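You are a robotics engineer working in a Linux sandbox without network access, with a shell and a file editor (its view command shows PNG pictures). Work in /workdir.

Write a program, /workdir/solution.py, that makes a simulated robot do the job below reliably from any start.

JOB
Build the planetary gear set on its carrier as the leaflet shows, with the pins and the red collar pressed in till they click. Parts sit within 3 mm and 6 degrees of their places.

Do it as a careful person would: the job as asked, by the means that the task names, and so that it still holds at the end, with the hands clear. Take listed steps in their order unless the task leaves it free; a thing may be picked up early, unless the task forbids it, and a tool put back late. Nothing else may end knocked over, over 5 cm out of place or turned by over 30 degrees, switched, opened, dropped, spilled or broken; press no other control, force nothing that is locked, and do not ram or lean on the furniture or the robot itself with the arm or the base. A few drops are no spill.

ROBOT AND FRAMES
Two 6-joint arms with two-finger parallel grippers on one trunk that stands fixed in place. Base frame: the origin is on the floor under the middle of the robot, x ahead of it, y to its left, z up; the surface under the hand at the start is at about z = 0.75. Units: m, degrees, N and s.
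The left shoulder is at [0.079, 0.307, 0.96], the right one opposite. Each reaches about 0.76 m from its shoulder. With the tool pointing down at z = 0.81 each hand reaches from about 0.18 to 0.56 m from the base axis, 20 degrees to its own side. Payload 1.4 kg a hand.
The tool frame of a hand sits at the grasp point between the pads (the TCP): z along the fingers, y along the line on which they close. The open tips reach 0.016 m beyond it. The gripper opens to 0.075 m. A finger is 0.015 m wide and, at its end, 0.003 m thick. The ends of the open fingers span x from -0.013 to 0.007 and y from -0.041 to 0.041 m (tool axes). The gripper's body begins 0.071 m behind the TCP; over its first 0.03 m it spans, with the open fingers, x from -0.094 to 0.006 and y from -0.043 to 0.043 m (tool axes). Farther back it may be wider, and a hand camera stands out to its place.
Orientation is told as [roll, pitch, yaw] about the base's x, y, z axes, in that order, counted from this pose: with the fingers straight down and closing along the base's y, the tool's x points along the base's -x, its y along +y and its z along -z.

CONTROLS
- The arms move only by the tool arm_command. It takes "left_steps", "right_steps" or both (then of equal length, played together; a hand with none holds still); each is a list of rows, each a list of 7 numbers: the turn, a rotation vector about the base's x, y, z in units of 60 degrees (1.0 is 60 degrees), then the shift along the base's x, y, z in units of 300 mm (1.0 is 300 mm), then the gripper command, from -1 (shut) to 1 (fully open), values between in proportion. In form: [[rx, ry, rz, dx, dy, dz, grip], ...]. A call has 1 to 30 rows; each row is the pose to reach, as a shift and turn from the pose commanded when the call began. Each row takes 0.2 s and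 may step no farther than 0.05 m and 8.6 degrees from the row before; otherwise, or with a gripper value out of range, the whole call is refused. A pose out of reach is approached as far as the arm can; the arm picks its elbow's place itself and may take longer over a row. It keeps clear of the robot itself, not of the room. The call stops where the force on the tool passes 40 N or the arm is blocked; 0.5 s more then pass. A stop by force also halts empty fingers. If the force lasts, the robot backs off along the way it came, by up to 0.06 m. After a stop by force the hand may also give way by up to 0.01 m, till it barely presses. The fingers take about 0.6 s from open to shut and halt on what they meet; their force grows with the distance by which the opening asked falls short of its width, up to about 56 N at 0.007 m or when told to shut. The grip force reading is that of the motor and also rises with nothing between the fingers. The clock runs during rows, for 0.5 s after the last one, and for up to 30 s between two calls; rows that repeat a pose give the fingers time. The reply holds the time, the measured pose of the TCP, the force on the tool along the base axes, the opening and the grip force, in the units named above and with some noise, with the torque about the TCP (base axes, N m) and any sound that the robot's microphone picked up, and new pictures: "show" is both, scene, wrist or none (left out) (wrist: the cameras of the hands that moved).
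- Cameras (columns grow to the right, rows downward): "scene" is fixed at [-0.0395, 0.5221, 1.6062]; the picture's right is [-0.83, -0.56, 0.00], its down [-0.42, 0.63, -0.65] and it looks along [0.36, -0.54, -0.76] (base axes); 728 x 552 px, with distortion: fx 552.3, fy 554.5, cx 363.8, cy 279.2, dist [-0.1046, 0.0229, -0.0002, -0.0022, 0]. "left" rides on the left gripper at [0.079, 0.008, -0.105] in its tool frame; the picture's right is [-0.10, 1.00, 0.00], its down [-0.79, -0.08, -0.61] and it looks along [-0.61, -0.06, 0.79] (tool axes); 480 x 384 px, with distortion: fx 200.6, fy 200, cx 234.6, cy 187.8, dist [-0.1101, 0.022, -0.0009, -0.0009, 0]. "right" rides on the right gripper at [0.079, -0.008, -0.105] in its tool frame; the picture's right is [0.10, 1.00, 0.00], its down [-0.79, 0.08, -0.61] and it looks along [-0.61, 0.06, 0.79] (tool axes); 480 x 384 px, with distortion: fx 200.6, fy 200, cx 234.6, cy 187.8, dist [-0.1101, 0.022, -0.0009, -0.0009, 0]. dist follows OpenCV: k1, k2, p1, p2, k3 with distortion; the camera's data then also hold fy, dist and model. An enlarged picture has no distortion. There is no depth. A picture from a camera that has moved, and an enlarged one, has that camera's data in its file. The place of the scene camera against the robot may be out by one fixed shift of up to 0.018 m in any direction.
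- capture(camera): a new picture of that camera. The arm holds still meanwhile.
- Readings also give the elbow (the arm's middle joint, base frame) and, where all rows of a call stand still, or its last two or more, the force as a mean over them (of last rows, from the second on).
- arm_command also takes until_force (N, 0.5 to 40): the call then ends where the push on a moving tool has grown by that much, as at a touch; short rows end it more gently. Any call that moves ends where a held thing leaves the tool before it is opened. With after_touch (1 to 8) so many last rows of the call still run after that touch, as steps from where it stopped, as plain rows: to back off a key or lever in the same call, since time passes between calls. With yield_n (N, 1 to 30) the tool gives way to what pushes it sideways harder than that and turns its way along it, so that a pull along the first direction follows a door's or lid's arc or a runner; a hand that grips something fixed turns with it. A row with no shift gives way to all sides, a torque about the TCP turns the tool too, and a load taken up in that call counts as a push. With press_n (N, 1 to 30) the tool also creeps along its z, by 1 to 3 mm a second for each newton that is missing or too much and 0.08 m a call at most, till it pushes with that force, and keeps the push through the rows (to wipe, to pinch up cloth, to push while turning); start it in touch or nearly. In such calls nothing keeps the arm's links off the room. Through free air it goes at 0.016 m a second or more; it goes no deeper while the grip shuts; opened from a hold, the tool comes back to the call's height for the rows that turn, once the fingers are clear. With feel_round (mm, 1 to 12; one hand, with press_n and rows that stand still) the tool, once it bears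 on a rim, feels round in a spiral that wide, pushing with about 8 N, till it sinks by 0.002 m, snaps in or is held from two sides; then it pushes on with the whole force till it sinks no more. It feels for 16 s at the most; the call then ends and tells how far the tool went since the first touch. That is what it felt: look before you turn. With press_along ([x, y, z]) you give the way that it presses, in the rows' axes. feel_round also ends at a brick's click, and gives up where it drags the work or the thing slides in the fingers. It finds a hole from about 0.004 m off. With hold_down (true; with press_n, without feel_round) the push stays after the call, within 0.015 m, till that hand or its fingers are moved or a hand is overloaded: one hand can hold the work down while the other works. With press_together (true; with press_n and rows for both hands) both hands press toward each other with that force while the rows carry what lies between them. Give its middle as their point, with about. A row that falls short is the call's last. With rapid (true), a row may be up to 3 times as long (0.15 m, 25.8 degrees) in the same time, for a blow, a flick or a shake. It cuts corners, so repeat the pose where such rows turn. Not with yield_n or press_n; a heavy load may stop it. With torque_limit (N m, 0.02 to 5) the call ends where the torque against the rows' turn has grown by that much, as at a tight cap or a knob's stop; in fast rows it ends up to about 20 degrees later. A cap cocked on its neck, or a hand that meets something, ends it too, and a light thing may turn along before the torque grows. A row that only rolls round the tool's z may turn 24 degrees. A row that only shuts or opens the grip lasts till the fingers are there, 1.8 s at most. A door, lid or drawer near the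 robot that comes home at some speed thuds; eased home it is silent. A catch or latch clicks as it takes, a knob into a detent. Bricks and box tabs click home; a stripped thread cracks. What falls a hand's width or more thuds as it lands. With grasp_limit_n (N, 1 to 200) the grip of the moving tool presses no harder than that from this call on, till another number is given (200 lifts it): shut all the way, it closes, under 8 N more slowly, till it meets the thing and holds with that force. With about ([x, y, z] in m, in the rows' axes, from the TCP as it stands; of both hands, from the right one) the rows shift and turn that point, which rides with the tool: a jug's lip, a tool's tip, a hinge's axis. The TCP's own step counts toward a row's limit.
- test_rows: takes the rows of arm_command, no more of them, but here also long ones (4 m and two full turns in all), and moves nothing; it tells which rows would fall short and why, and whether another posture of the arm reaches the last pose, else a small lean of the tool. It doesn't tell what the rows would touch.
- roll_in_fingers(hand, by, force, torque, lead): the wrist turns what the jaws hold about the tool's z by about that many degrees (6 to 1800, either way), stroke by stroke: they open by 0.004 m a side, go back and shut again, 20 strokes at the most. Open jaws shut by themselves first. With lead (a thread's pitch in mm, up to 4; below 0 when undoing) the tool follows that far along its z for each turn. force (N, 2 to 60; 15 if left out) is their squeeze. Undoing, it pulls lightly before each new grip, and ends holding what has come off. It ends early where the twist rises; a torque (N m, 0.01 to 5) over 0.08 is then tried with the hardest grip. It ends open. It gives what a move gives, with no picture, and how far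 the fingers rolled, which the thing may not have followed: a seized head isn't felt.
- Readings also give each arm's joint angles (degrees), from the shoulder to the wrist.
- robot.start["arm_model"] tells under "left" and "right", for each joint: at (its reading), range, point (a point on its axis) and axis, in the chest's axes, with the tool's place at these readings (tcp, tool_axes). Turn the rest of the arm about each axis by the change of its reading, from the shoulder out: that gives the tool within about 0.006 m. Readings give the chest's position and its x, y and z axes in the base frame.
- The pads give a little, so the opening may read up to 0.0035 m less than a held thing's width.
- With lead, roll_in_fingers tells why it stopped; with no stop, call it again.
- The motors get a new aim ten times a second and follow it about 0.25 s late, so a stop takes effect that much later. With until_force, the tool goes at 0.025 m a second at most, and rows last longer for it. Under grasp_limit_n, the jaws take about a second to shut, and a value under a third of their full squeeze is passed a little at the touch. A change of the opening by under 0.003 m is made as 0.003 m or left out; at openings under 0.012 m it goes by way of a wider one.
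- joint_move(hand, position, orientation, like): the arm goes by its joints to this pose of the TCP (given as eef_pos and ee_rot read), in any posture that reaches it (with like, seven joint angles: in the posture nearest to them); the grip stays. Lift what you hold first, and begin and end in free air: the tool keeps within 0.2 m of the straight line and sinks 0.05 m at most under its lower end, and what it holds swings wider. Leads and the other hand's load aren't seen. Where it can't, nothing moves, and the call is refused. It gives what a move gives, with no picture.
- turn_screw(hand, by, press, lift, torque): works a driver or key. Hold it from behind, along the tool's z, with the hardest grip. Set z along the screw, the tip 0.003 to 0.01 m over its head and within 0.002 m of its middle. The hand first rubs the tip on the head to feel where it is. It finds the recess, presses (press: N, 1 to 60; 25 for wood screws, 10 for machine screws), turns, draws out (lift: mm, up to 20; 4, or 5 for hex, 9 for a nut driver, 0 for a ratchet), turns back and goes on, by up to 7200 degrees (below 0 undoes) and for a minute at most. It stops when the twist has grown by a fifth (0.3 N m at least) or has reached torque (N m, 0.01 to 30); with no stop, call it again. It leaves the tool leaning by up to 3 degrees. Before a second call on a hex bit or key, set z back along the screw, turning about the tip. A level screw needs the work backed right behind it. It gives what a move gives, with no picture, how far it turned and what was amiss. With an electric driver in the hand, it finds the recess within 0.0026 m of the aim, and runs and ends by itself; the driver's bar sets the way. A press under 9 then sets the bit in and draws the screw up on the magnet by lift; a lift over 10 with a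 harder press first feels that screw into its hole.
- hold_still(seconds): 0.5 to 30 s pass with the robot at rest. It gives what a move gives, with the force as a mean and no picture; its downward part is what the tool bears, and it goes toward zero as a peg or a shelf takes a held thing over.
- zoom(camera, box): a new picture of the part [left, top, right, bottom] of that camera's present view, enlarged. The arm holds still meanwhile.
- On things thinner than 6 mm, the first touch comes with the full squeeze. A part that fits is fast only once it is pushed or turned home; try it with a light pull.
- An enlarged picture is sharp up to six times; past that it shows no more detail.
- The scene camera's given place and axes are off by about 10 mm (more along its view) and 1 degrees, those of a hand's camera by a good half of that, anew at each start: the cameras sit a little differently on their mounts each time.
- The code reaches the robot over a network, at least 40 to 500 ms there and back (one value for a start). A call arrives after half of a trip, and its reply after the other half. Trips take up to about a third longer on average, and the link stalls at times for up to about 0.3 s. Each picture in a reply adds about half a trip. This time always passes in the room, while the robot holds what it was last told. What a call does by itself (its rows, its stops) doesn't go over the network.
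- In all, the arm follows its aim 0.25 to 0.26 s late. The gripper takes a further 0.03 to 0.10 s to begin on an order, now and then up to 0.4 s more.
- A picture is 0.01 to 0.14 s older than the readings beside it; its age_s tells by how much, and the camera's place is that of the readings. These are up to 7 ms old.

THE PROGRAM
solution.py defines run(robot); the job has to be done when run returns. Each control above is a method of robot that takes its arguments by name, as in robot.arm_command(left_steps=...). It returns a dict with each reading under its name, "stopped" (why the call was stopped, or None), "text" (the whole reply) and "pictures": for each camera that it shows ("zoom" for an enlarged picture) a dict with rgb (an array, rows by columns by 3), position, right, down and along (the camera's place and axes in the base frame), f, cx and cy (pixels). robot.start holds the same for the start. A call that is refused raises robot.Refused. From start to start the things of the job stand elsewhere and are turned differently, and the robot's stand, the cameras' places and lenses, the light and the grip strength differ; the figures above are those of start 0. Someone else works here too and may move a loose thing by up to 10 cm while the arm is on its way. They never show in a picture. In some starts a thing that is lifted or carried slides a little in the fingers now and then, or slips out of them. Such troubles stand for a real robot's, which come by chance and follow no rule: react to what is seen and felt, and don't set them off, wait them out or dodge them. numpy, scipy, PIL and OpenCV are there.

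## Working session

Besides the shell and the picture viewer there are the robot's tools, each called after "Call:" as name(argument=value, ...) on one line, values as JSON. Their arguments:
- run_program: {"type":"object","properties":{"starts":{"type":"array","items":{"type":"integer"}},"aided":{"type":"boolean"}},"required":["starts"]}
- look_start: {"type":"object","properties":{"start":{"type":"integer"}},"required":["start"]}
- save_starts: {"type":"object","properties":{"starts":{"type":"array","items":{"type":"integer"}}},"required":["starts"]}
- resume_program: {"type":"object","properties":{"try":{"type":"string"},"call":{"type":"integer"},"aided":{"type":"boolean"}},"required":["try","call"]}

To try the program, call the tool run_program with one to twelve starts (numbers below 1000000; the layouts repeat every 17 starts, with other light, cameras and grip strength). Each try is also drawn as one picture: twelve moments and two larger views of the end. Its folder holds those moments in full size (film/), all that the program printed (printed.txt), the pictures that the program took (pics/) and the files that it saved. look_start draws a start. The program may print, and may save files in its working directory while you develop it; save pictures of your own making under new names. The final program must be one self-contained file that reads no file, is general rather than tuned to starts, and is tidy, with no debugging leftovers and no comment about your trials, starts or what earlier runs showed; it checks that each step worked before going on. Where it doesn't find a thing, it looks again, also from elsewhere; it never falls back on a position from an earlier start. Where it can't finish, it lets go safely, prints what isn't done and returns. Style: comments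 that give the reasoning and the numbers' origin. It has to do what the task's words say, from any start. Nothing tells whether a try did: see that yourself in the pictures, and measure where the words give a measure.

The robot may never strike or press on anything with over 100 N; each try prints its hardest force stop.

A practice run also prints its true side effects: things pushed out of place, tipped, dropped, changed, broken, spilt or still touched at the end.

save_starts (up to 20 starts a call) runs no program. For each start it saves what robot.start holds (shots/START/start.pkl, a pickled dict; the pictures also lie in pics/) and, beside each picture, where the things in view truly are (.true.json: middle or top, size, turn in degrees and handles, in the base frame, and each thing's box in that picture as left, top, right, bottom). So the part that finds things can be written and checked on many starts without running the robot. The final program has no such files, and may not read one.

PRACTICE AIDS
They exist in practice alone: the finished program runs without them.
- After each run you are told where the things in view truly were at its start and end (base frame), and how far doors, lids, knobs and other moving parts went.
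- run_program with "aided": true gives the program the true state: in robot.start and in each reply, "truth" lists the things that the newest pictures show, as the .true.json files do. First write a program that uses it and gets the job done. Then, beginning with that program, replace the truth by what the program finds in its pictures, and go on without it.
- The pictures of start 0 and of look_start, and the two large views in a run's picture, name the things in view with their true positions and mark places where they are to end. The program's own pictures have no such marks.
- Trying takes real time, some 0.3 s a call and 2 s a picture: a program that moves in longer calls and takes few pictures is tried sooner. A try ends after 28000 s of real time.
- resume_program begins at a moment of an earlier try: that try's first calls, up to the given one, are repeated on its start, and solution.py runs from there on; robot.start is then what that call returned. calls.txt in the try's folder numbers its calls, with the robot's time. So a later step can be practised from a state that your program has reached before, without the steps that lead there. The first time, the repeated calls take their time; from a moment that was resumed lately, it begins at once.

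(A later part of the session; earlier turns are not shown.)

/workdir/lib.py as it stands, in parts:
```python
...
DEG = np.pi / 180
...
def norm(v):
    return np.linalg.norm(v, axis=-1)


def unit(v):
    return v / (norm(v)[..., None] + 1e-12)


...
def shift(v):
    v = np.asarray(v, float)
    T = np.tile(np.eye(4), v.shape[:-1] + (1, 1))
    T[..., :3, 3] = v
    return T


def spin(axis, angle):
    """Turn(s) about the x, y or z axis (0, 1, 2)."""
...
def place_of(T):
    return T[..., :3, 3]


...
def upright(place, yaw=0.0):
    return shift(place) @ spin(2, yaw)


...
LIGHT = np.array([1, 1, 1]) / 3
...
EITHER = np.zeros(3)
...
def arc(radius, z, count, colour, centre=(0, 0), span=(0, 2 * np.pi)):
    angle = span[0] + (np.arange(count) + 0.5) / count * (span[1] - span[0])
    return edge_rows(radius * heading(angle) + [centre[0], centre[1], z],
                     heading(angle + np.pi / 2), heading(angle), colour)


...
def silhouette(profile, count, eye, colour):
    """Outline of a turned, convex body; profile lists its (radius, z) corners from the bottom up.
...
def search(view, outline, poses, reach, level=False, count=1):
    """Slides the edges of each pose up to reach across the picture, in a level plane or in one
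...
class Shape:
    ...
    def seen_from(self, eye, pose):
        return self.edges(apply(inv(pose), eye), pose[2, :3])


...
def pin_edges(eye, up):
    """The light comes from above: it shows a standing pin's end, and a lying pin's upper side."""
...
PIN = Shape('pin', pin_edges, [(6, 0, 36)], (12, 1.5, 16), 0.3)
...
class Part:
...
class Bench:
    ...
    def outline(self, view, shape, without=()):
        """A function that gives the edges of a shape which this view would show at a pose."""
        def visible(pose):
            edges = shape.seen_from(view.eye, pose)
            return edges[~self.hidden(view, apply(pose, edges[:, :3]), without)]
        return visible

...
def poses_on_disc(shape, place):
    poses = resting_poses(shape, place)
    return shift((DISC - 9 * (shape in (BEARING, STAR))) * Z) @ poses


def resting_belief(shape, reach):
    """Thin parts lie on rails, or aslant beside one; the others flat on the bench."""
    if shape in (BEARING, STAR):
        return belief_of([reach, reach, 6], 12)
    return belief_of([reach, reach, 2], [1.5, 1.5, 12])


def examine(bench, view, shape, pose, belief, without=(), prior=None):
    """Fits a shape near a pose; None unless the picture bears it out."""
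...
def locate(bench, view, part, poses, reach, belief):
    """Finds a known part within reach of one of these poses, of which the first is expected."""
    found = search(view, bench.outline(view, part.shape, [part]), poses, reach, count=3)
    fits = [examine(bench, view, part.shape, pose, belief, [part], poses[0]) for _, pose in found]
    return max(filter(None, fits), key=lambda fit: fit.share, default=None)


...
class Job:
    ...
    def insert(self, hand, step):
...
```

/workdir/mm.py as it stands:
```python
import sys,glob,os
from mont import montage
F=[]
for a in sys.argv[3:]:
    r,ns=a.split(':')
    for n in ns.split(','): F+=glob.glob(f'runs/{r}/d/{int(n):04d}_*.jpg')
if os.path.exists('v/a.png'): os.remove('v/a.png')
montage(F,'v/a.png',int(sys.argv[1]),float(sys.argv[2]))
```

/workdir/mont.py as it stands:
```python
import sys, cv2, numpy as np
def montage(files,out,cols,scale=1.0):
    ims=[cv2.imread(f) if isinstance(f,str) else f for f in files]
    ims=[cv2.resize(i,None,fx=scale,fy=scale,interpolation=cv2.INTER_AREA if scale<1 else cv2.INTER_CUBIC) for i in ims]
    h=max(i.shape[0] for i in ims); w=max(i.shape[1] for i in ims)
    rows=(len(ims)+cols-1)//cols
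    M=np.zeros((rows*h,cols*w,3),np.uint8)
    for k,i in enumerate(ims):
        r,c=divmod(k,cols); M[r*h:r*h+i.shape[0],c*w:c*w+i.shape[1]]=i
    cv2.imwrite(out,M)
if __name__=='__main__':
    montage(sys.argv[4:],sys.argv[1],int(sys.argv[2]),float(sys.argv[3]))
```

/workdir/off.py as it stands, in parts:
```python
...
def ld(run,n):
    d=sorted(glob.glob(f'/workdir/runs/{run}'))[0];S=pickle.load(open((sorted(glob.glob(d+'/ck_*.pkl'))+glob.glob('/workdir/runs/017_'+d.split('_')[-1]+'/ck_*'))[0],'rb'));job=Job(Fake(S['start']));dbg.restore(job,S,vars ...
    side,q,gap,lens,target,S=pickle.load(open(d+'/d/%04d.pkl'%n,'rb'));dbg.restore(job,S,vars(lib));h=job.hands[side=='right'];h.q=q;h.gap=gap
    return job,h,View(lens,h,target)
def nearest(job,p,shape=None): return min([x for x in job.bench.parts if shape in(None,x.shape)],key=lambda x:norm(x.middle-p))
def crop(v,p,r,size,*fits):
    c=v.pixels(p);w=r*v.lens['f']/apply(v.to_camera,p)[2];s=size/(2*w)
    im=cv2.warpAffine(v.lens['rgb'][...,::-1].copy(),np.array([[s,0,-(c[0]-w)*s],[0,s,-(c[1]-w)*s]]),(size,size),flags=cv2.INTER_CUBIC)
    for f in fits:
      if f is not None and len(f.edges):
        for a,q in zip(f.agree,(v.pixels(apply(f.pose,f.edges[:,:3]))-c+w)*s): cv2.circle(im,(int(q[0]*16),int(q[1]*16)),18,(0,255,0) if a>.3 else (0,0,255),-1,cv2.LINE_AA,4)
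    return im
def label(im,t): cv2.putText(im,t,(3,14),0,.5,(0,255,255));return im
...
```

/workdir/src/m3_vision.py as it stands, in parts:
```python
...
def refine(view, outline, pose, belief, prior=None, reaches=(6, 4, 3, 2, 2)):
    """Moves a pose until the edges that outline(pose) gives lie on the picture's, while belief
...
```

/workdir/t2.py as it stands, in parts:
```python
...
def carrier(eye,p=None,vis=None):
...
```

```bash
cd /workdir && ./lg 039_start84 412 437 'sink' | cut -c1-170; ./lg 039_start84 530 548 'sink' | cut -c1-170; ls runs/039_start84/d | awk -F'[_.]' '$1>=414 && $1<=437 || $1>=530 && $1<=548 || $1>=1436 && $1<=1438' | grep jpg | tr '\n' ' '; sed -n '1,42p' src/m7_survey.py
```

```text
 412 lifted 10.50 [2.4 -0.7 -0.7] 7.40 [8.6 0.1 31.7]
 413 lifted 10.50 [-0.5 -0.8 -1.6] 27.07 [8.6 0.1 31.7]
 413 CARRY 0.39 [457.3 -39.7 806.3 -67.6 25.3 -0.1]
 414    travel left [2.4 2.3 2.5 -0.1 -0.5 0.8] [-0.4 1.0 -0.2]
 415 held 1 0.82 [0.1 -0.1 -0.2 -0.1 -0.2 0.0] 10.50 pinion pin [463.0 -44.0 823.0] yaw 28.0 tilt 1
 415 INSERT pin [0.0 35.0 -8.0]
 416 held 1 0.81 [-0.2 -0.0 -0.1 -0.1 0.2 -0.0] 10.50 pinion pin [463.0 -44.0 823.0] yaw 29.0 tilt 1
 416 carrier 0.94 198 [-0.6 -0.2 -0.4 -0.1 0.2 -0.1]
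 417 STOPPED  4 (left hand): the held thing left the tool
 417 TEXT stopped in row 4 (left hand): the held thing left the tool; the commanded pose is now the measured one
 417 TROUBLE the pin slipped out of the fingers
 420    travel left [1.0 -0.7 0.5 0.0 -0.3 -0.6] [0.8 0.1 0.4]
 421    travel right [1.1 -3.5 0.8 -0.2 -0.1 -0.1] [-0.6 -1.4 -0.8]
 424    travel right [1.8 -1.6 -2.2 0.1 0.1 -0.5] [1.0 0.3 0.3]
 426    travel right [-1.4 1.0 1.1 0.5 -0.5 0.8] [-1.5 -1.0 -0.5]
 430    travel right [3.1 -1.2 -2.3 0.7 0.0 0.0] [-0.1 0.4 -0.3]
 431    travel left [0.8 2.5 1.4 0.0 -0.4 -0.0] [-1.1 0.2 -0.7]
 433    travel left [1.4 1.6 -2.8 0.1 0.2 0.4] [0.9 -0.4 0.6]
 434 FOUND pin [430.2 -53.1 786.0] pinion pin [431.0 -53.0 788.0] yaw 124.0 tilt 90
 434 options []
 434 options [119.0 405.5 22.0 28.5]
 435    travel left [0.2 0.5 2.4 -0.2 0.1 0.4] [-0.9 1.0 0.0]
 436 spot pin [0.0 0.0] None [430.2 -53.1 786.0] pinion pin [431.0 -53.0 788.0] yaw 124.0 tilt 90
 436 TROUBLE the pin is not where it was
 531    travel right [0.5 -3.6 -5.9 -0.0 0.7 -1.4] [1.1 -0.4 0.2]
 535    travel right [-1.0 0.1 -2.8 -0.6 0.0 0.1] [-0.1 0.5 0.4]
 537    travel right [-1.4 0.8 0.2 -0.2 -0.2 0.2] [-0.8 -0.5 0.7]
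 539    travel right [2.1 0.9 -1.3 0.4 -0.2 -0.6] [0.9 -0.9 0.9]
 540    travel left [-0.2 3.2 1.6 0.1 -0.6 -0.3] [-2.2 0.5 -0.1]
 542    travel left [0.8 1.5 -1.9 0.2 0.2 0.7] [1.3 -0.7 0.7]
 543 FOUND pin [430.1 -52.8 785.8] pinion pin [431.0 -53.0 788.0] yaw 124.0 tilt 90
 543 options []
 543 options [119.0 405.5 22.5 28.7]
 544    travel left [0.4 0.8 2.6 -0.3 -0.0 0.3] [-1.3 1.9 -0.6]
 545 spot pin [0.0 3.0] [5.0 3.4 -4.9 9.6 -0.1 -0.5] [430.1 -52.8 785.8] pinion pin [431.0 -53.0 788.0] yaw 124.0 tilt 90
 545 options []
 545 options [44.9 45.4]
 547    travel left [-2.7 -2.8 0.6 0.2 0.0 -0.2] [-4.0 1.2 0.3]
 548 spot pin [0.0 0.0] None [435.2 -49.6 782.6] pinion pin [431.0 -53.0 788.0] yaw 124.0 tilt 90
 548 TROUBLE the pin is not where it was
0415_carry.jpg 0416_sight.jpg 0422_hunt.jpg 0425_hunt.jpg 0428_hunt.jpg 0432_hunt.jpg 0434_hunt.jpg 0436_spot.jpg 0532_hunt.jpg 0536_hunt.jpg 0538_hunt.jpg 0541_hunt.jpg 0543_hunt.jpg 0545_spot.jpg 0548_spot.jpg 1436_sight.jpg 1438_spot.jpg 

# ------------------------------------------------------- survey and calibration

# How many of each there are, in the order in which they are told apart: the later ones have
# plain outlines that pieces of the earlier ones share.
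SET = {RING: 1, STAR: 1, SUN: 1, COLLAR: 1, PINION: 4, BEARING: 1, PIN: 4}
TIPS = 12 * Z                               # the point between the fingertips, in tool axes


def on_bench(place, yaw=0.0, height=0.0):
    return upright([place[0], place[1], TABLE + height], yaw)


def resting_poses(shape, place):
    """The ways in which a part lies at a place when it is left alone."""
    if shape is PIN:
        lying = shift(6 * Z) @ spin(1, np.pi / 2) @ shift(-18 * Z)
        return [on_bench(place, yaw) @ lying for yaw in np.arange(0, 180, 12) * DEG]
    if shape is STAR:
        return [on_bench(place, yaw, 9) for yaw in np.arange(0, 90, 6) * DEG]
    return [on_bench(place, 0, 9 if shape is BEARING else 0)]


def standing_poses(shape, place):
    return [on_bench(place)]


def poses_on_disc(shape, place):
    poses = resting_poses(shape, place)
    return shift((DISC - 9 * (shape in (BEARING, STAR))) * Z) @ poses


def resting_belief(shape, reach):
    """Thin parts lie on rails, or aslant beside one; the others flat on the bench."""
    if shape in (BEARING, STAR):
        return belief_of([reach, reach, 6], 12)
    return belief_of([reach, reach, 2], [1.5, 1.5, 12])


def examine(bench, view, shape, pose, belief, without=(), prior=None):
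    """Fits a shape near a pose; None unless the picture bears it out."""
```

```bash
cd /workdir && python3 mm.py 3 0.6 039_start84:422,425,434,436,545,548
```

```text
(no output)
```

View /workdir/v/a.png

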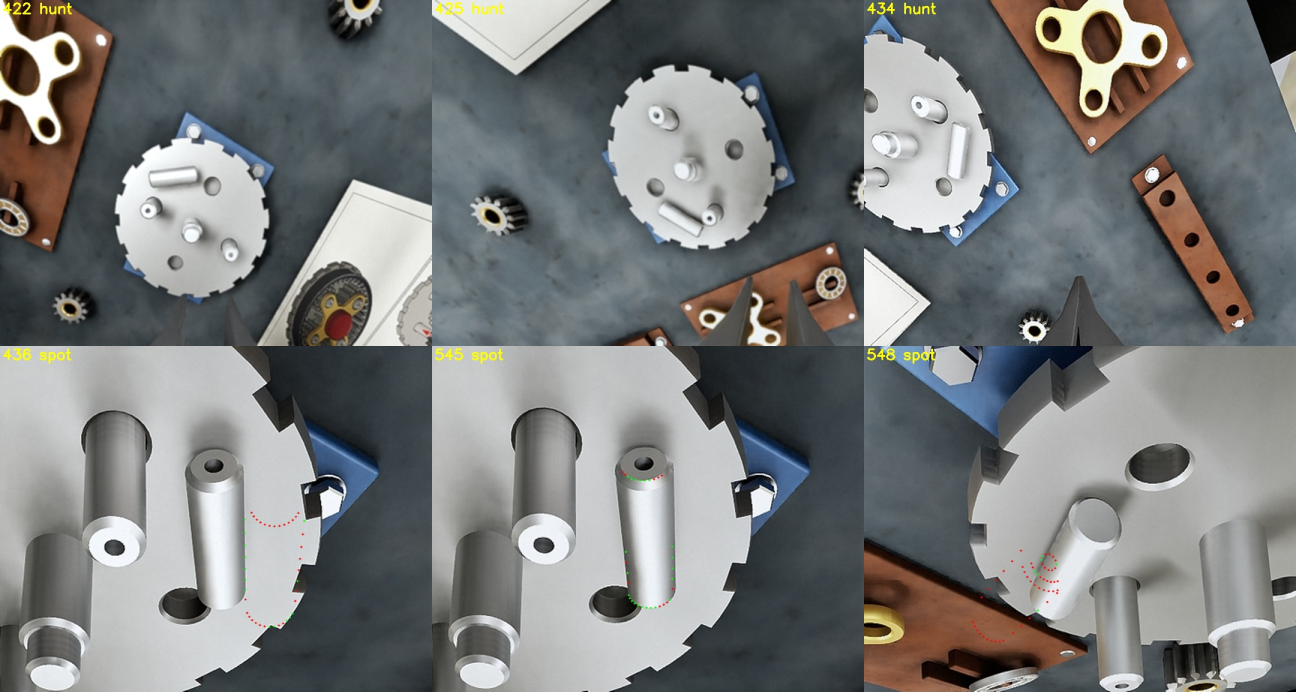

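```bash
cd /workdir && python3 - <<'E'
import glob,re
for f in sorted(glob.glob('runs/0[23]*/log.txt')):
    last=None;pick=None;n0=0
    L=open(f).read().split('\n')
    for i,l in enumerate(L):
        w=l.split()
        if len(w)<2: continue
        if w[1] in('PICK','lifted','CARRY','INSERT','reached','touched','gripped','held'): 
            if w[1]!='held' or last=='CARRY': last=w[1]
        if w[1]=='gripped': n0=int(w[0])
        if 'slipped out' in l and w[1]=='TROUBLE':
            nxt=[x for x in L[i:] if 'FOUND' in x][:1]
            print(f.split('/')[1],w[0],w[3],last,int(w[0])-n0,(nxt[0].split(']')[1]+']'+nxt[0].split(']')[2])[:60] if nxt else '')
E
```

```text
026_start5 249 pin gripped 1  pinion pin [615.0 207.0 756.0] yaw -110.0 tilt 90
029_start23 1006 ring CARRY 2  ring gear [467.0 -113.0 760.0] yaw -76.0 tilt 0
029_start33 321 pin gripped 1  pinion pin [422.0 85.0 756.0] yaw 23.0 tilt 90
029_start33 609 bearing CARRY 4  needle thrust bearing [323.0 -169.0 758.0] yaw -98.0 tilt 2
030_start12 1231 star gripped 1  star plate [337.0 44.0 764.0] yaw -51.0 tilt 13
030_start13 1294 star CARRY 2  star plate [343.0 59.0 760.0] yaw -44.0 tilt 11
030_start19 857 pinion CARRY 2  planet pinion [354.0 66.0 760.0] yaw -164.0 tilt 180
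030_start19 1199 pinion CARRY 105  planet pinion [498.0 22.0 760.0] yaw -74.0 tilt 0
030_start4 161 pin gripped 1  pinion pin [462.0 -42.0 756.0] yaw -135.0 tilt 90
032_start0 633 centre CARRY 2  centre gear [261.0 -233.0 761.0] yaw 165.0 tilt 0
032_start0 659 centre gripped 1  centre gear [258.0 -232.0 761.0] yaw 165.0 tilt 0
032_start0 783 pinion gripped 1  planet pinion [426.0 80.0 760.0] yaw 83.0 tilt 0
032_start19 232 pin CARRY 2  pinion pin [390.0 104.0 756.0] yaw -102.0 tilt 90
032_start20 2122 pinion reached 18  planet pinion [698.0 41.0 760.0] yaw -97.0 tilt 180
032_start9 997 ring CARRY 2 
036_start0 195 pin gripped 1  pinion pin [497.0 370.0 756.0] yaw -118.0 tilt 90
036_start0 582 centre gripped 1  centre gear [277.0 -220.0 761.0] yaw -168.0 tilt 0
036_start9 787 pinion CARRY 2  planet pinion [334.0 296.0 760.0] yaw 75.0 tilt 180
036_start9 811 pinion CARRY 2  planet pinion [596.0 -80.0 792.0] yaw -3.0 tilt 0
037_start11 701 pinion CARRY 2  planet pinion [358.0 306.0 760.0] yaw 146.0 tilt 0
037_start5 154 pin gripped 1  pinion pin [504.0 202.0 756.0] yaw 87.0 tilt 90
038_start40 159 pin gripped 1  pinion pin [541.0 149.0 756.0] yaw 85.0 tilt 90
039_start54 943 ring gripped 1  ring gear [628.0 -217.0 760.0] yaw -20.0 tilt 0
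039_start63 793 pinion gripped 1  planet pinion [295.0 212.0 760.0] yaw 137.0 tilt 0
039_start71 265 pin lifted 2  pinion pin [546.0 223.0 756.0] yaw -120.0 tilt 90
039_start84 328 pin CARRY 3  pinion pin [501.0 140.0 756.0] yaw -159.0 tilt 90
039_start84 352 pin lifted 2  pinion pin [497.0 153.0 756.0] yaw -160.0 tilt 90
039_start84 417 pin INSERT 6  pinion pin [431.0 -53.0 788.0] yaw 124.0 tilt 90
```

```bash
cd /workdir && cat dbg.py
```

```text
import pickle,numpy as np,cv2,time,glob,os,re,traceback
G={};P=None;LAST=None
def fmt(a):
    if isinstance(a,np.ndarray): return '['+' '.join('%.1f'%x for x in a.ravel())+']'
    if isinstance(a,(float,np.floating)): return '%.2f'%a
    return str(a)
def log(*a):
    with open('log.txt','a') as f: f.write('%4d '%(P.n if P else 0)+' '.join(map(fmt,a))+'\n')
def d6(A,B):
    c=G['change'](A,B);c[3:]*=57.3;return c
def tp(T):
    return np.r_[T[:3,3],np.degrees(np.arctan2(-T[0,1],T[1,1])),np.degrees(np.arcsin(-T[2,0])),np.degrees(np.arcsin(T[2,1]))]
class Proxy:
    def __init__(s,robot): s.r=robot;s.n=0;s.start=robot.start;s.Refused=robot.Refused;s.last=robot.start;s.truth=None;s.ln=None
    def __getattr__(s,name):
        f=getattr(s.r,name)
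        def call(**k):
            s.n+=1;r=f(**k)
            if 'time_s' in r: s.last=r;s.ln=s.n
            if r.get('truth'): s.truth=r['truth']
            if r.get('stopped'): log('STOPPED',re.sub(r'stopped in row|; the commanded.*','',r['stopped']))
            for l in r.get('text','').split('\n'):
                if re.search('sound|click|thud|heard|left the|short|slip',l,re.I): log('TEXT',l[:200])
            return r
        return call
def truth(near,r=30):
    if not P.truth: return ''
    t=min(P.truth,key=lambda t:np.linalg.norm(np.array(t['centre'])*1000-near))
    return '%s %s yaw %s tilt %s'%(t['name'],fmt(np.array(t['centre'])*1000),t.get('yaw'),t.get('tilt'))
def show(tag,view,*fits):
    s=1.5;im=cv2.resize(view.lens['rgb'][...,::-1],None,fx=s,fy=s,interpolation=cv2.INTER_CUBIC)
    for f in fits:
        if f is None or not len(f.edges): continue
        for a,u in zip(f.agree,(view.pixels(G['apply'](f.pose,f.edges[:,:3]))+.5)*s-.5):
            if abs(u).max()<1e4: cv2.circle(im,(int(u[0]*16),int(u[1]*16)),17,(0,255,0) if a>.3 else (0,0,255),-1,cv2.LINE_AA,4)
    if not os.path.exists('maps.pkl') and JOB[0].carrier: pickle.dump(state(JOB[0]),open('maps.pkl','wb'))
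    cv2.putText(im,'%d %s'%(P.n,tag),(4,22),0,.8,(0,255,255),2);os.makedirs('d',exist_ok=True)
    cv2.imwrite('d/%04d_%s.jpg'%(P.n,tag.replace(' ','_')),im,[cv2.IMWRITE_JPEG_QUALITY,90])
    pickle.dump((view.hand.side,view.q,view.gap,view.lens,view.target,{**state(JOB[0],False),'truth':P.truth}),open('d/%04d.pkl'%P.n,'wb'))
JOB=[None]

def state(job,maps=True):
    b=job.bench;parts=[{**vars(p),'shape':p.shape.name} for p in b.parts]
    return dict(parts=parts,maps={k:getattr(b,k) for k in('clutter','bare','paper','seen')} if maps else {},
        hands=[{**{k:np.copy(v) if isinstance(v,np.ndarray) else v for k,v in vars(h).items() if k not in('robot','chain','bench','lens','held')},'held':b.parts.index(h.held) if h.held in b.parts else None} for h in job.hands])
def restore(job,S,G):
    sh={v.name:v for v in G.values() if isinstance(v,G['Shape'])};b=job.bench;b.parts=[]
    for d in S['parts']:
        p=G['Part'](sh[d['shape']],d['pose']);vars(p).update({k:v for k,v in d.items() if k!='shape'});b.parts.append(p)
    vars(b).update(S['maps'])
    for h,d in zip(job.hands,S['hands']):
        vars(h).update(d);h.held=None if d['held'] is None else b.parts[d['held']]
        if h.held is None: h.in_hand=np.eye(4)
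    job.carrier=b.parts[0] if b.parts else None
def key(r): return '%.1f'%r['time_s']
def check(tag):
    if P.ln!=P.n or tag!='survey': return
    pickle.dump(dict(n=P.n,start=P.start,**state(JOB[0])),open('ck_%04d_t%s_%s.pkl'%(P.n,key(P.last),tag.replace(' ','_')),'wb'));log('CHECKPOINT',tag,key(P.last))
def begin(robot,job):
    global P
    P=robot;JOB[0]=job;pickle.dump(P.start,open('start.pkl','wb'))
def surveyed():
    job=JOB[0]
    log('found',[len(job.bench.of_kind(s)) for s in G['SET']],job.carrier.pose[:3,3])
    for h in job.hands: log(h.errors*np.r_[[57.3]*6,[1]*6,[57.3]*3,1,1,1])
    pickle.dump(dict(n=P.n,start=P.start,**state(job)),open('ck_survey.pkl','wb'))
def attach(g): G.update(g)
def rec(*a):
    with open('rec.pkl','ab') as f: pickle.dump((P.n,)+a,f)
def skip(name): return os.path.exists('/workdir/skip') and name in open('/workdir/skip').read().split(',')
CR=[]
def creep(hand,pic):
    rd=G['read_pose'](P.last,hand.side) if hand.side+'_eef_pos' in P.last else None
    if rd is not None:
        with open('creep.txt','a') as f: f.write('%d %s %s\n'%(P.n,hand.side,' '.join('%.3f'%v for v in np.r_[rd[:3].ravel(),pic[:3].ravel()])))
```

```bash
cd /workdir && cat > o43.py <<'E'
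from off import *
true=np.array([431,-53,788.])
def mk(mode):
    def e(eye,up):
        E=pin_edges(eye,up).copy()
        if abs(up[2])>.7 or mode==0: return E
        light=(E[:,9:].sum(1)>0);flank=abs(E[:,5])>.9
        if mode==1: E[light,9:]=EITHER
        if mode==2: E[light&flank,9:]=-LIGHT;E[light&~flank,9:]=EITHER
        if mode==3: E[light&flank,9:]=-LIGHT
        return E
    return e
M=[]
for n in (422,425,428,432,434,532,536,538,541,543):
    job,h,v=ld('039_start84',n);row=[]
    for mode in range(4):
        PIN.edges=mk(mode)
        found=search(v,lambda p:PIN.seen_from(v.eye,p),poses_on_disc(PIN,place_of(job.carrier.pose)),66,level=True,count=5)
        r=[]
        for s,p in found:
            f=examine(job.bench,v,PIN,p,resting_belief(PIN,5),job.bench.parts)
            r.append((norm(Part(PIN,p).middle-true)<6,s,f.share if f else 0))
        g=[x for x in r if x[0]];b=[x for x in r if not x[0]]
        row.append('%s | %.2f %.2f'%('%.2f %.2f'%g[0][1:] if g else '  -    - ',max(x[1] for x in b),max(x[2] for x in b)))
    print(n,'%.2f'%unit(v.eye-true)[2],'   '.join(row))
for n in (436,545,548,1438):
    job,h,v=ld('039_start84',n);row=[]
    pose=upright(true,124*DEG)@spin(1,np.pi/2)@shift(-18*Z);part=Part(PIN,pose);job.bench.parts=[p for p in job.bench.parts if norm(p.middle-true)>15]
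    for mode in range(4):
        PIN.edges=mk(mode)
        f=locate(job.bench,v,part,[pose],14,resting_belief(PIN,8))
        row.append('%.2f %s'%(f.share,(Part(PIN,f.pose).middle-true).round()) if f else '-')
        M.append(label(crop(v,true,30,240,f),'%d m%d'%(n,mode)))
    print(n,'   '.join(row))
cv2.imwrite('v/a.png',np.vstack([np.hstack(M[k*4:k*4+4]) for k in range(3)]))
E
rm -f v/a.png; python3 o43.py
```

```text
422 1.00   -    -  | 0.61 0.57   0.69 0.83 | 0.57 0.69   0.69 0.92 | 0.50 0.00   0.42 0.73 | 0.52 0.00
425 0.94   -    -  | 0.50 0.58   0.65 0.75 | 0.49 0.00   0.51 0.00 | 0.53 0.54     -    -  | 0.46 0.00
428 0.92   -    -  | 0.71 0.52     -    -  | 0.63 0.55     -    -  | 0.56 0.54     -    -  | 0.61 0.00
432 0.92   -    -  | 0.51 0.50     -    -  | 0.33 0.48     -    -  | 0.38 0.00     -    -  | 0.43 0.00
434 0.94   -    -  | 0.50 0.51   0.64 0.93 | 0.44 0.56     -    -  | 0.50 0.00     -    -  | 0.46 0.56
532 0.95   -    -  | 0.64 0.71   0.56 0.73 | 0.51 0.71   0.54 0.81 | 0.48 0.69     -    -  | 0.48 0.58
536 0.96   -    -  | 0.55 0.60   0.66 0.79 | 0.48 0.62     -    -  | 0.49 0.60     -    -  | 0.45 0.00
538 0.96   -    -  | 0.63 0.58   0.43 0.54 | 0.48 0.68   0.44 0.54 | 0.48 0.59   0.45 0.50 | 0.57 0.58
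541 0.87   -    -  | 0.34 0.36     -    -  | 0.24 0.35     -    -  | 0.28 0.00     -    -  | 0.27 0.30
543 0.92 0.53 0.92 | 0.47 0.51   0.70 0.92 | 0.41 0.59     -    -  | 0.51 0.54     -    -  | 0.44 0.00
436 -   -   -   -
545 -   -   -   -
548 -   -   -   -
1438 -   -   -   -
```

View /workdir/v/a.png

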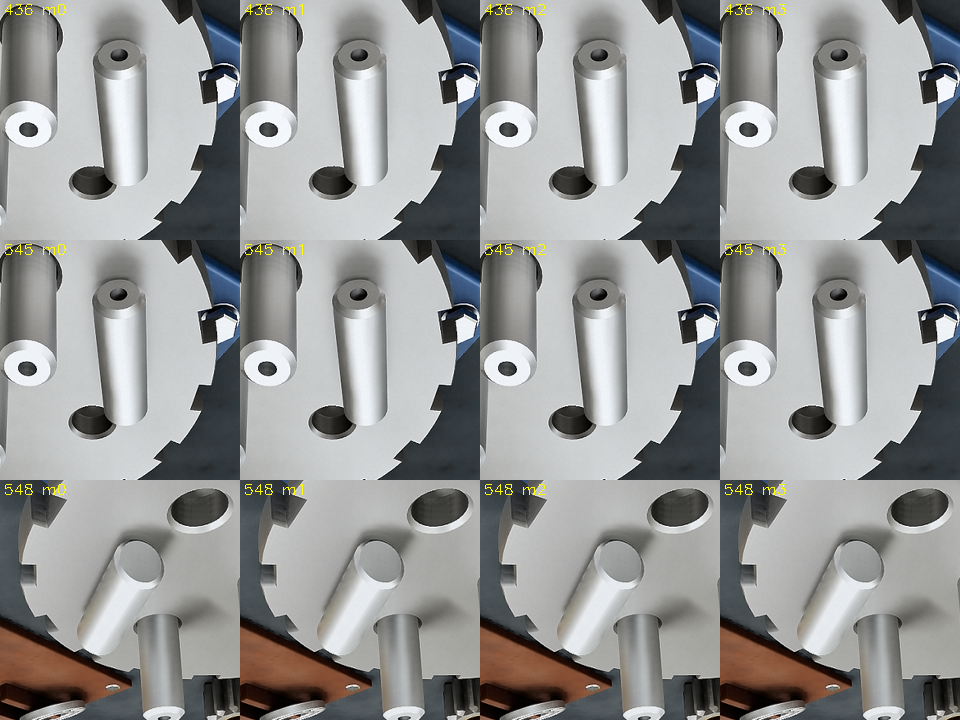

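```bash
cd /workdir && cat > o44.py <<'E'
exec(open('o43.py').read().split('M=[]')[0])
M=[]
for n in (436,548,1438):
    job,h,v=ld('039_start84',n);row=[]
    pose=upright(true,124*DEG)@spin(1,np.pi/2)@shift(-18*Z);part=Part(PIN,pose);job.bench.parts=[p for p in job.bench.parts if norm(p.middle-true)>15]
    for mode in range(4):
        PIN.edges=mk(mode);ol=job.bench.outline(v,PIN,[part])
        s,p=search(v,ol,[pose],6)[0]
        f=refine(v,ol,p,resting_belief(PIN,8),pose)
        row.append('%.2f %.2f %d/%d %s'%(s,f.support,len(f.edges),len(PIN.seen_from(v.eye,pose)),(Part(PIN,f.pose).middle-true).round()))
        M.append(label(crop(v,true,24,260,f),'%d m%d'%(n,mode)))
    print(n,'   '.join(row))
cv2.imwrite('v/a.png',np.vstack([np.hstack(M[k*4:k*4+4]) for k in range(3)]))
E
rm -f v/a.png; python3 o44.py; sed -n '/^class View/,/^def edge_rows/p' src/m3_vision.py | head -60
```

```text
436 0.35 0.14 44/44 [-0.  7.  0.]   0.08 0.27 44/44 [-7.  1.  0.]   0.27 0.23 44/44 [-2.  5.  0.]   0.28 0.23 44/44 [-2.  5.  0.]
548 0.29 0.17 40/40 [-4.  5.  0.]   0.11 0.23 40/40 [ 5.  9. -1.]   0.21 0.20 29/40 [ 1.  6. -2.]   0.27 0.15 42/40 [ 5.  9. -1.]
1438 0.35 0.14 44/44 [0. 7. 0.]   0.08 0.29 44/44 [-6.  2. -0.]   0.27 0.24 44/44 [-2.  5.  0.]   0.27 0.23 44/44 [-2.  5.  0.]
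class View:
    """A picture of a hand's camera. Its pose follows that hand's present calibration."""

    def __init__(self, picture, hand, target):
        self.lens, self.hand, self.target = picture, hand, target
        self.q, self.gap = hand.q.copy(), hand.gap
        self.rgb = cv2.GaussianBlur(picture['rgb'].astype(np.float32), (0, 0), 0.7)
        self.refresh()

    def refresh(self):
        self.tool = self.hand.tool(self.q)
        self.pose = self.hand.camera(self.q)
        self.eye, self.to_camera = place_of(self.pose), inv(self.pose)

    def pixels(self, points):
        return project(self.lens, apply(self.to_camera, points))

    def inside(self, pixels, border=3):
        size = np.array(self.rgb.shape[1::-1])
        return ((pixels >= border) & (pixels < size - border)).all(-1)

    def behind_fingers(self, points, margin=1.0):
        """Which points a finger hides. Each is a wedge, bounded by five planes in tool axes."""
        points, eye = apply(inv(self.tool), points), place_of(self.hand.mount())
        hidden = False
        for side in (-1, 1):
            normals = np.array([X, Z, [-1, 0, 1.1], -side * Y, [0, side, 0.28]])
            offsets = np.array([6.5, 16, 24, -self.gap / 2, self.gap / 2 + 7.5]) + margin
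            slack, rate = offsets - points @ normals.T, (eye - points) @ normals.T
            hit = slack / np.where(abs(rate) < 1e-9, 1e-9, rate)
            enter = np.where(rate < 0, hit, 0).max(-1).clip(0)
            hidden = hidden | (enter < np.where(rate >= 0, hit, 1).min(-1).clip(max=1))
        return hidden

    def sample(self, pixels):
        grid = pixels.astype(np.float32).reshape(len(pixels), -1, 2)
        colours = cv2.remap(self.rgb, grid, None, cv2.INTER_LINEAR, borderMode=cv2.BORDER_REPLICATE)
        return colours.reshape(pixels.shape[:-1] + (3,))


def edge_rows(points, along, outward, colour):
```

View /workdir/v/a.png

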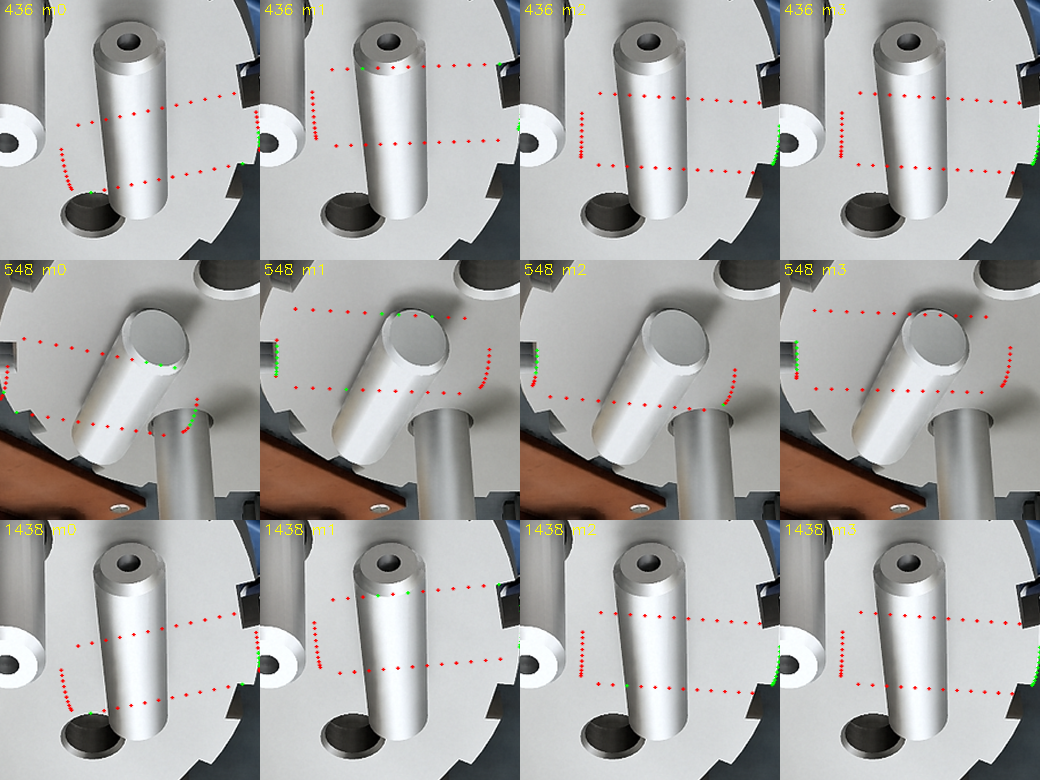

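```bash
cd /workdir && sed -i 's/124\*DEG/(214*DEG)/' o44.py && sed -i 's/for n in (436,548,1438)/for n in (436,548)/; s/for k in range(3)/for k in range(2)/' o44.py && rm -f v/a.png; python3 o44.py; python3 - <<'E'
import sys; sys.path.insert(0,'/workdir')
from off import *
job,h,v=ld('039_start84',436);p=nearest(job,np.array([431,-53,788.]),PIN);print(p.pose[:3,2],np.degrees(np.arctan2(*p.pose[1::-1,2])))
E
```

```text
436 0.45 0.35 56/56 [-2.  2.  0.]   0.66 0.93 56/56 [-2. -0.  1.]   0.66 0.93 56/56 [-1.  0.  1.]   0.57 0.79 56/56 [-1.  0.  1.]
548 0.56 0.55 49/49 [-1.  0.  0.]   0.53 0.50 49/49 [-1.  1.  0.]   0.35 0.48 49/49 [-1.  0. -0.]   0.38 0.52 49/49 [1. 3. 2.]
[ 0.83  0.56 -0.01] 33.93062257029648
```

View /workdir/v/a.png

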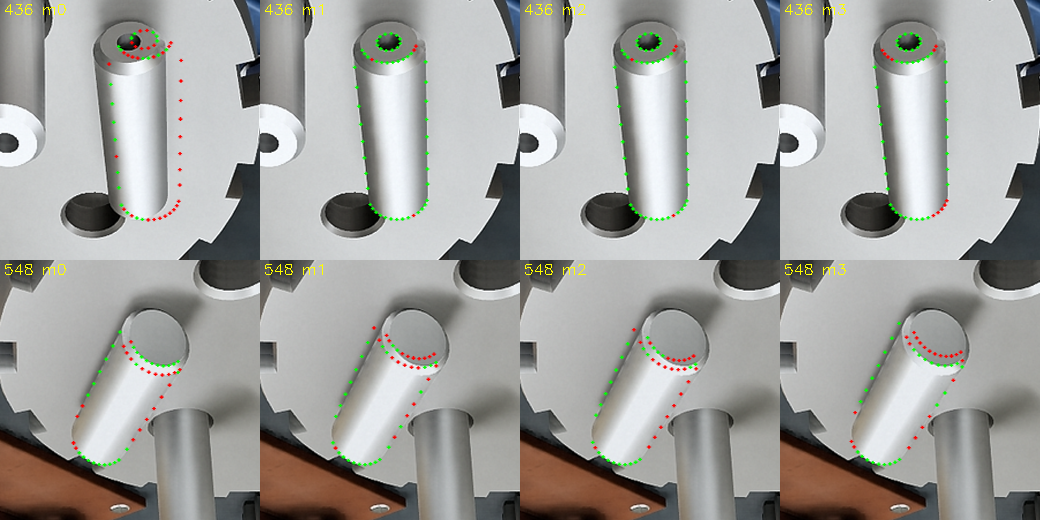

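```bash
cd /workdir && cat > o45.py <<'E'
from off import *
true=np.array([431,-53,788.])
profile = [(5, 0), (6, 1), (6, 34.5), (4.5, 36)]
def mk(mode):
    def e(eye,up):
        socket = arc(2, 36, 12 * (unit(eye - 36 * Z)[2] > 0.5), -LIGHT)
        if mode==0:
            E=pin_edges(eye,up).copy();E[E[:,9:].sum(1)>0,9:]=EITHER;return E
        E=silhouette(profile,24,eye,EITHER)
        if mode==1: return np.vstack([E,socket])
        facing=unit(eye-18*Z)[2]
        face=arc(*profile[-1 if facing>0 else 0],24*(abs(facing)>.3),EITHER)
        if mode==2: return np.vstack([E,face,socket])
        return np.vstack([E,face[face[:,6:9]@up>-.3],socket])
    return e
M=[]
for n in (422,425,428,432,434,532,536,538,543):
    job,h,v=ld('039_start84',n);row=[]
    for mode in range(4):
        PIN.edges=mk(mode)
        found=search(v,lambda p:PIN.seen_from(v.eye,p),poses_on_disc(PIN,place_of(job.carrier.pose)),56,level=True,count=5)
        r=[]
        for s,p in found:
            f=examine(job.bench,v,PIN,p,resting_belief(PIN,5),job.bench.parts)
            r.append((norm(Part(PIN,p).middle-true)<6,s,f.share if f else 0))
        g=[x for x in r if x[0]];b=[x for x in r if not x[0]]
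        row.append('%s | %.2f %.2f'%('%.2f %.2f'%g[0][1:] if g else '  -    - ',max(x[1] for x in b),max(x[2] for x in b)))
    print(n,'%.2f'%unit(v.eye-true)[2],'   '.join(row))
for n in (436,548):
    job,h,v=ld('039_start84',n);row=[]
    pose=upright(true,214*DEG)@spin(1,np.pi/2)@shift(-18*Z);part=Part(PIN,pose);job.bench.parts=[p for p in job.bench.parts if norm(p.middle-true)>15]
    for mode in range(4):
        PIN.edges=mk(mode)
        f=locate(job.bench,v,part,[pose],14,resting_belief(PIN,8))
        row.append('%.2f %s'%(f.share,(Part(PIN,f.pose).middle-true).round()) if f else '-')
    print(n,'   '.join(row))
E
python3 o45.py
```

```text
422 1.00 0.69 0.83 | 0.57 0.69   0.65 0.77 | 0.50 0.60   0.65 0.77 | 0.50 0.60   0.65 0.77 | 0.50 0.60
425 0.94 0.65 0.75 | 0.49 0.00   0.68 0.85 | 0.42 0.00   0.68 0.85 | 0.42 0.00   0.68 0.85 | 0.42 0.00
428 0.92   -    -  | 0.63 0.55   0.47 0.62 | 0.54 0.53   0.47 0.62 | 0.54 0.53   0.47 0.62 | 0.54 0.53
432 0.92   -    -  | 0.33 0.35     -    -  | 0.30 0.00     -    -  | 0.30 0.29     -    -  | 0.30 0.00
434 0.94 0.64 0.93 | 0.44 0.56   0.61 0.90 | 0.40 0.53   0.62 0.90 | 0.40 0.55   0.61 0.62 | 0.35 0.00
532 0.95 0.56 0.73 | 0.51 0.71   0.62 0.78 | 0.41 0.55   0.62 0.97 | 0.41 0.54   0.62 0.62 | 0.41 0.52
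536 0.96 0.66 0.79 | 0.48 0.62   0.62 0.78 | 0.49 0.58   0.63 0.76 | 0.40 0.64   0.63 0.78 | 0.40 0.56
538 0.96 0.43 0.54 | 0.48 0.58   0.47 0.56 | 0.41 0.00   0.47 0.56 | 0.41 0.41   0.47 0.56 | 0.41 0.00
543 0.92 0.70 0.92 | 0.41 0.59   0.65 0.90 | 0.44 0.46   0.65 0.90 | 0.44 0.51   0.65 0.90 | 0.37 0.51
436 0.93 [-2. -0.  1.]   0.94 [-1.  0.  0.]   0.92 [-1. -0.  1.]   0.91 [-1.  0.  1.]
548 0.71 [-2. -0.  0.]   0.80 [-2. -0.  0.]   0.85 [-2. -0.  0.]   0.82 [-2. -1. -0.]
```

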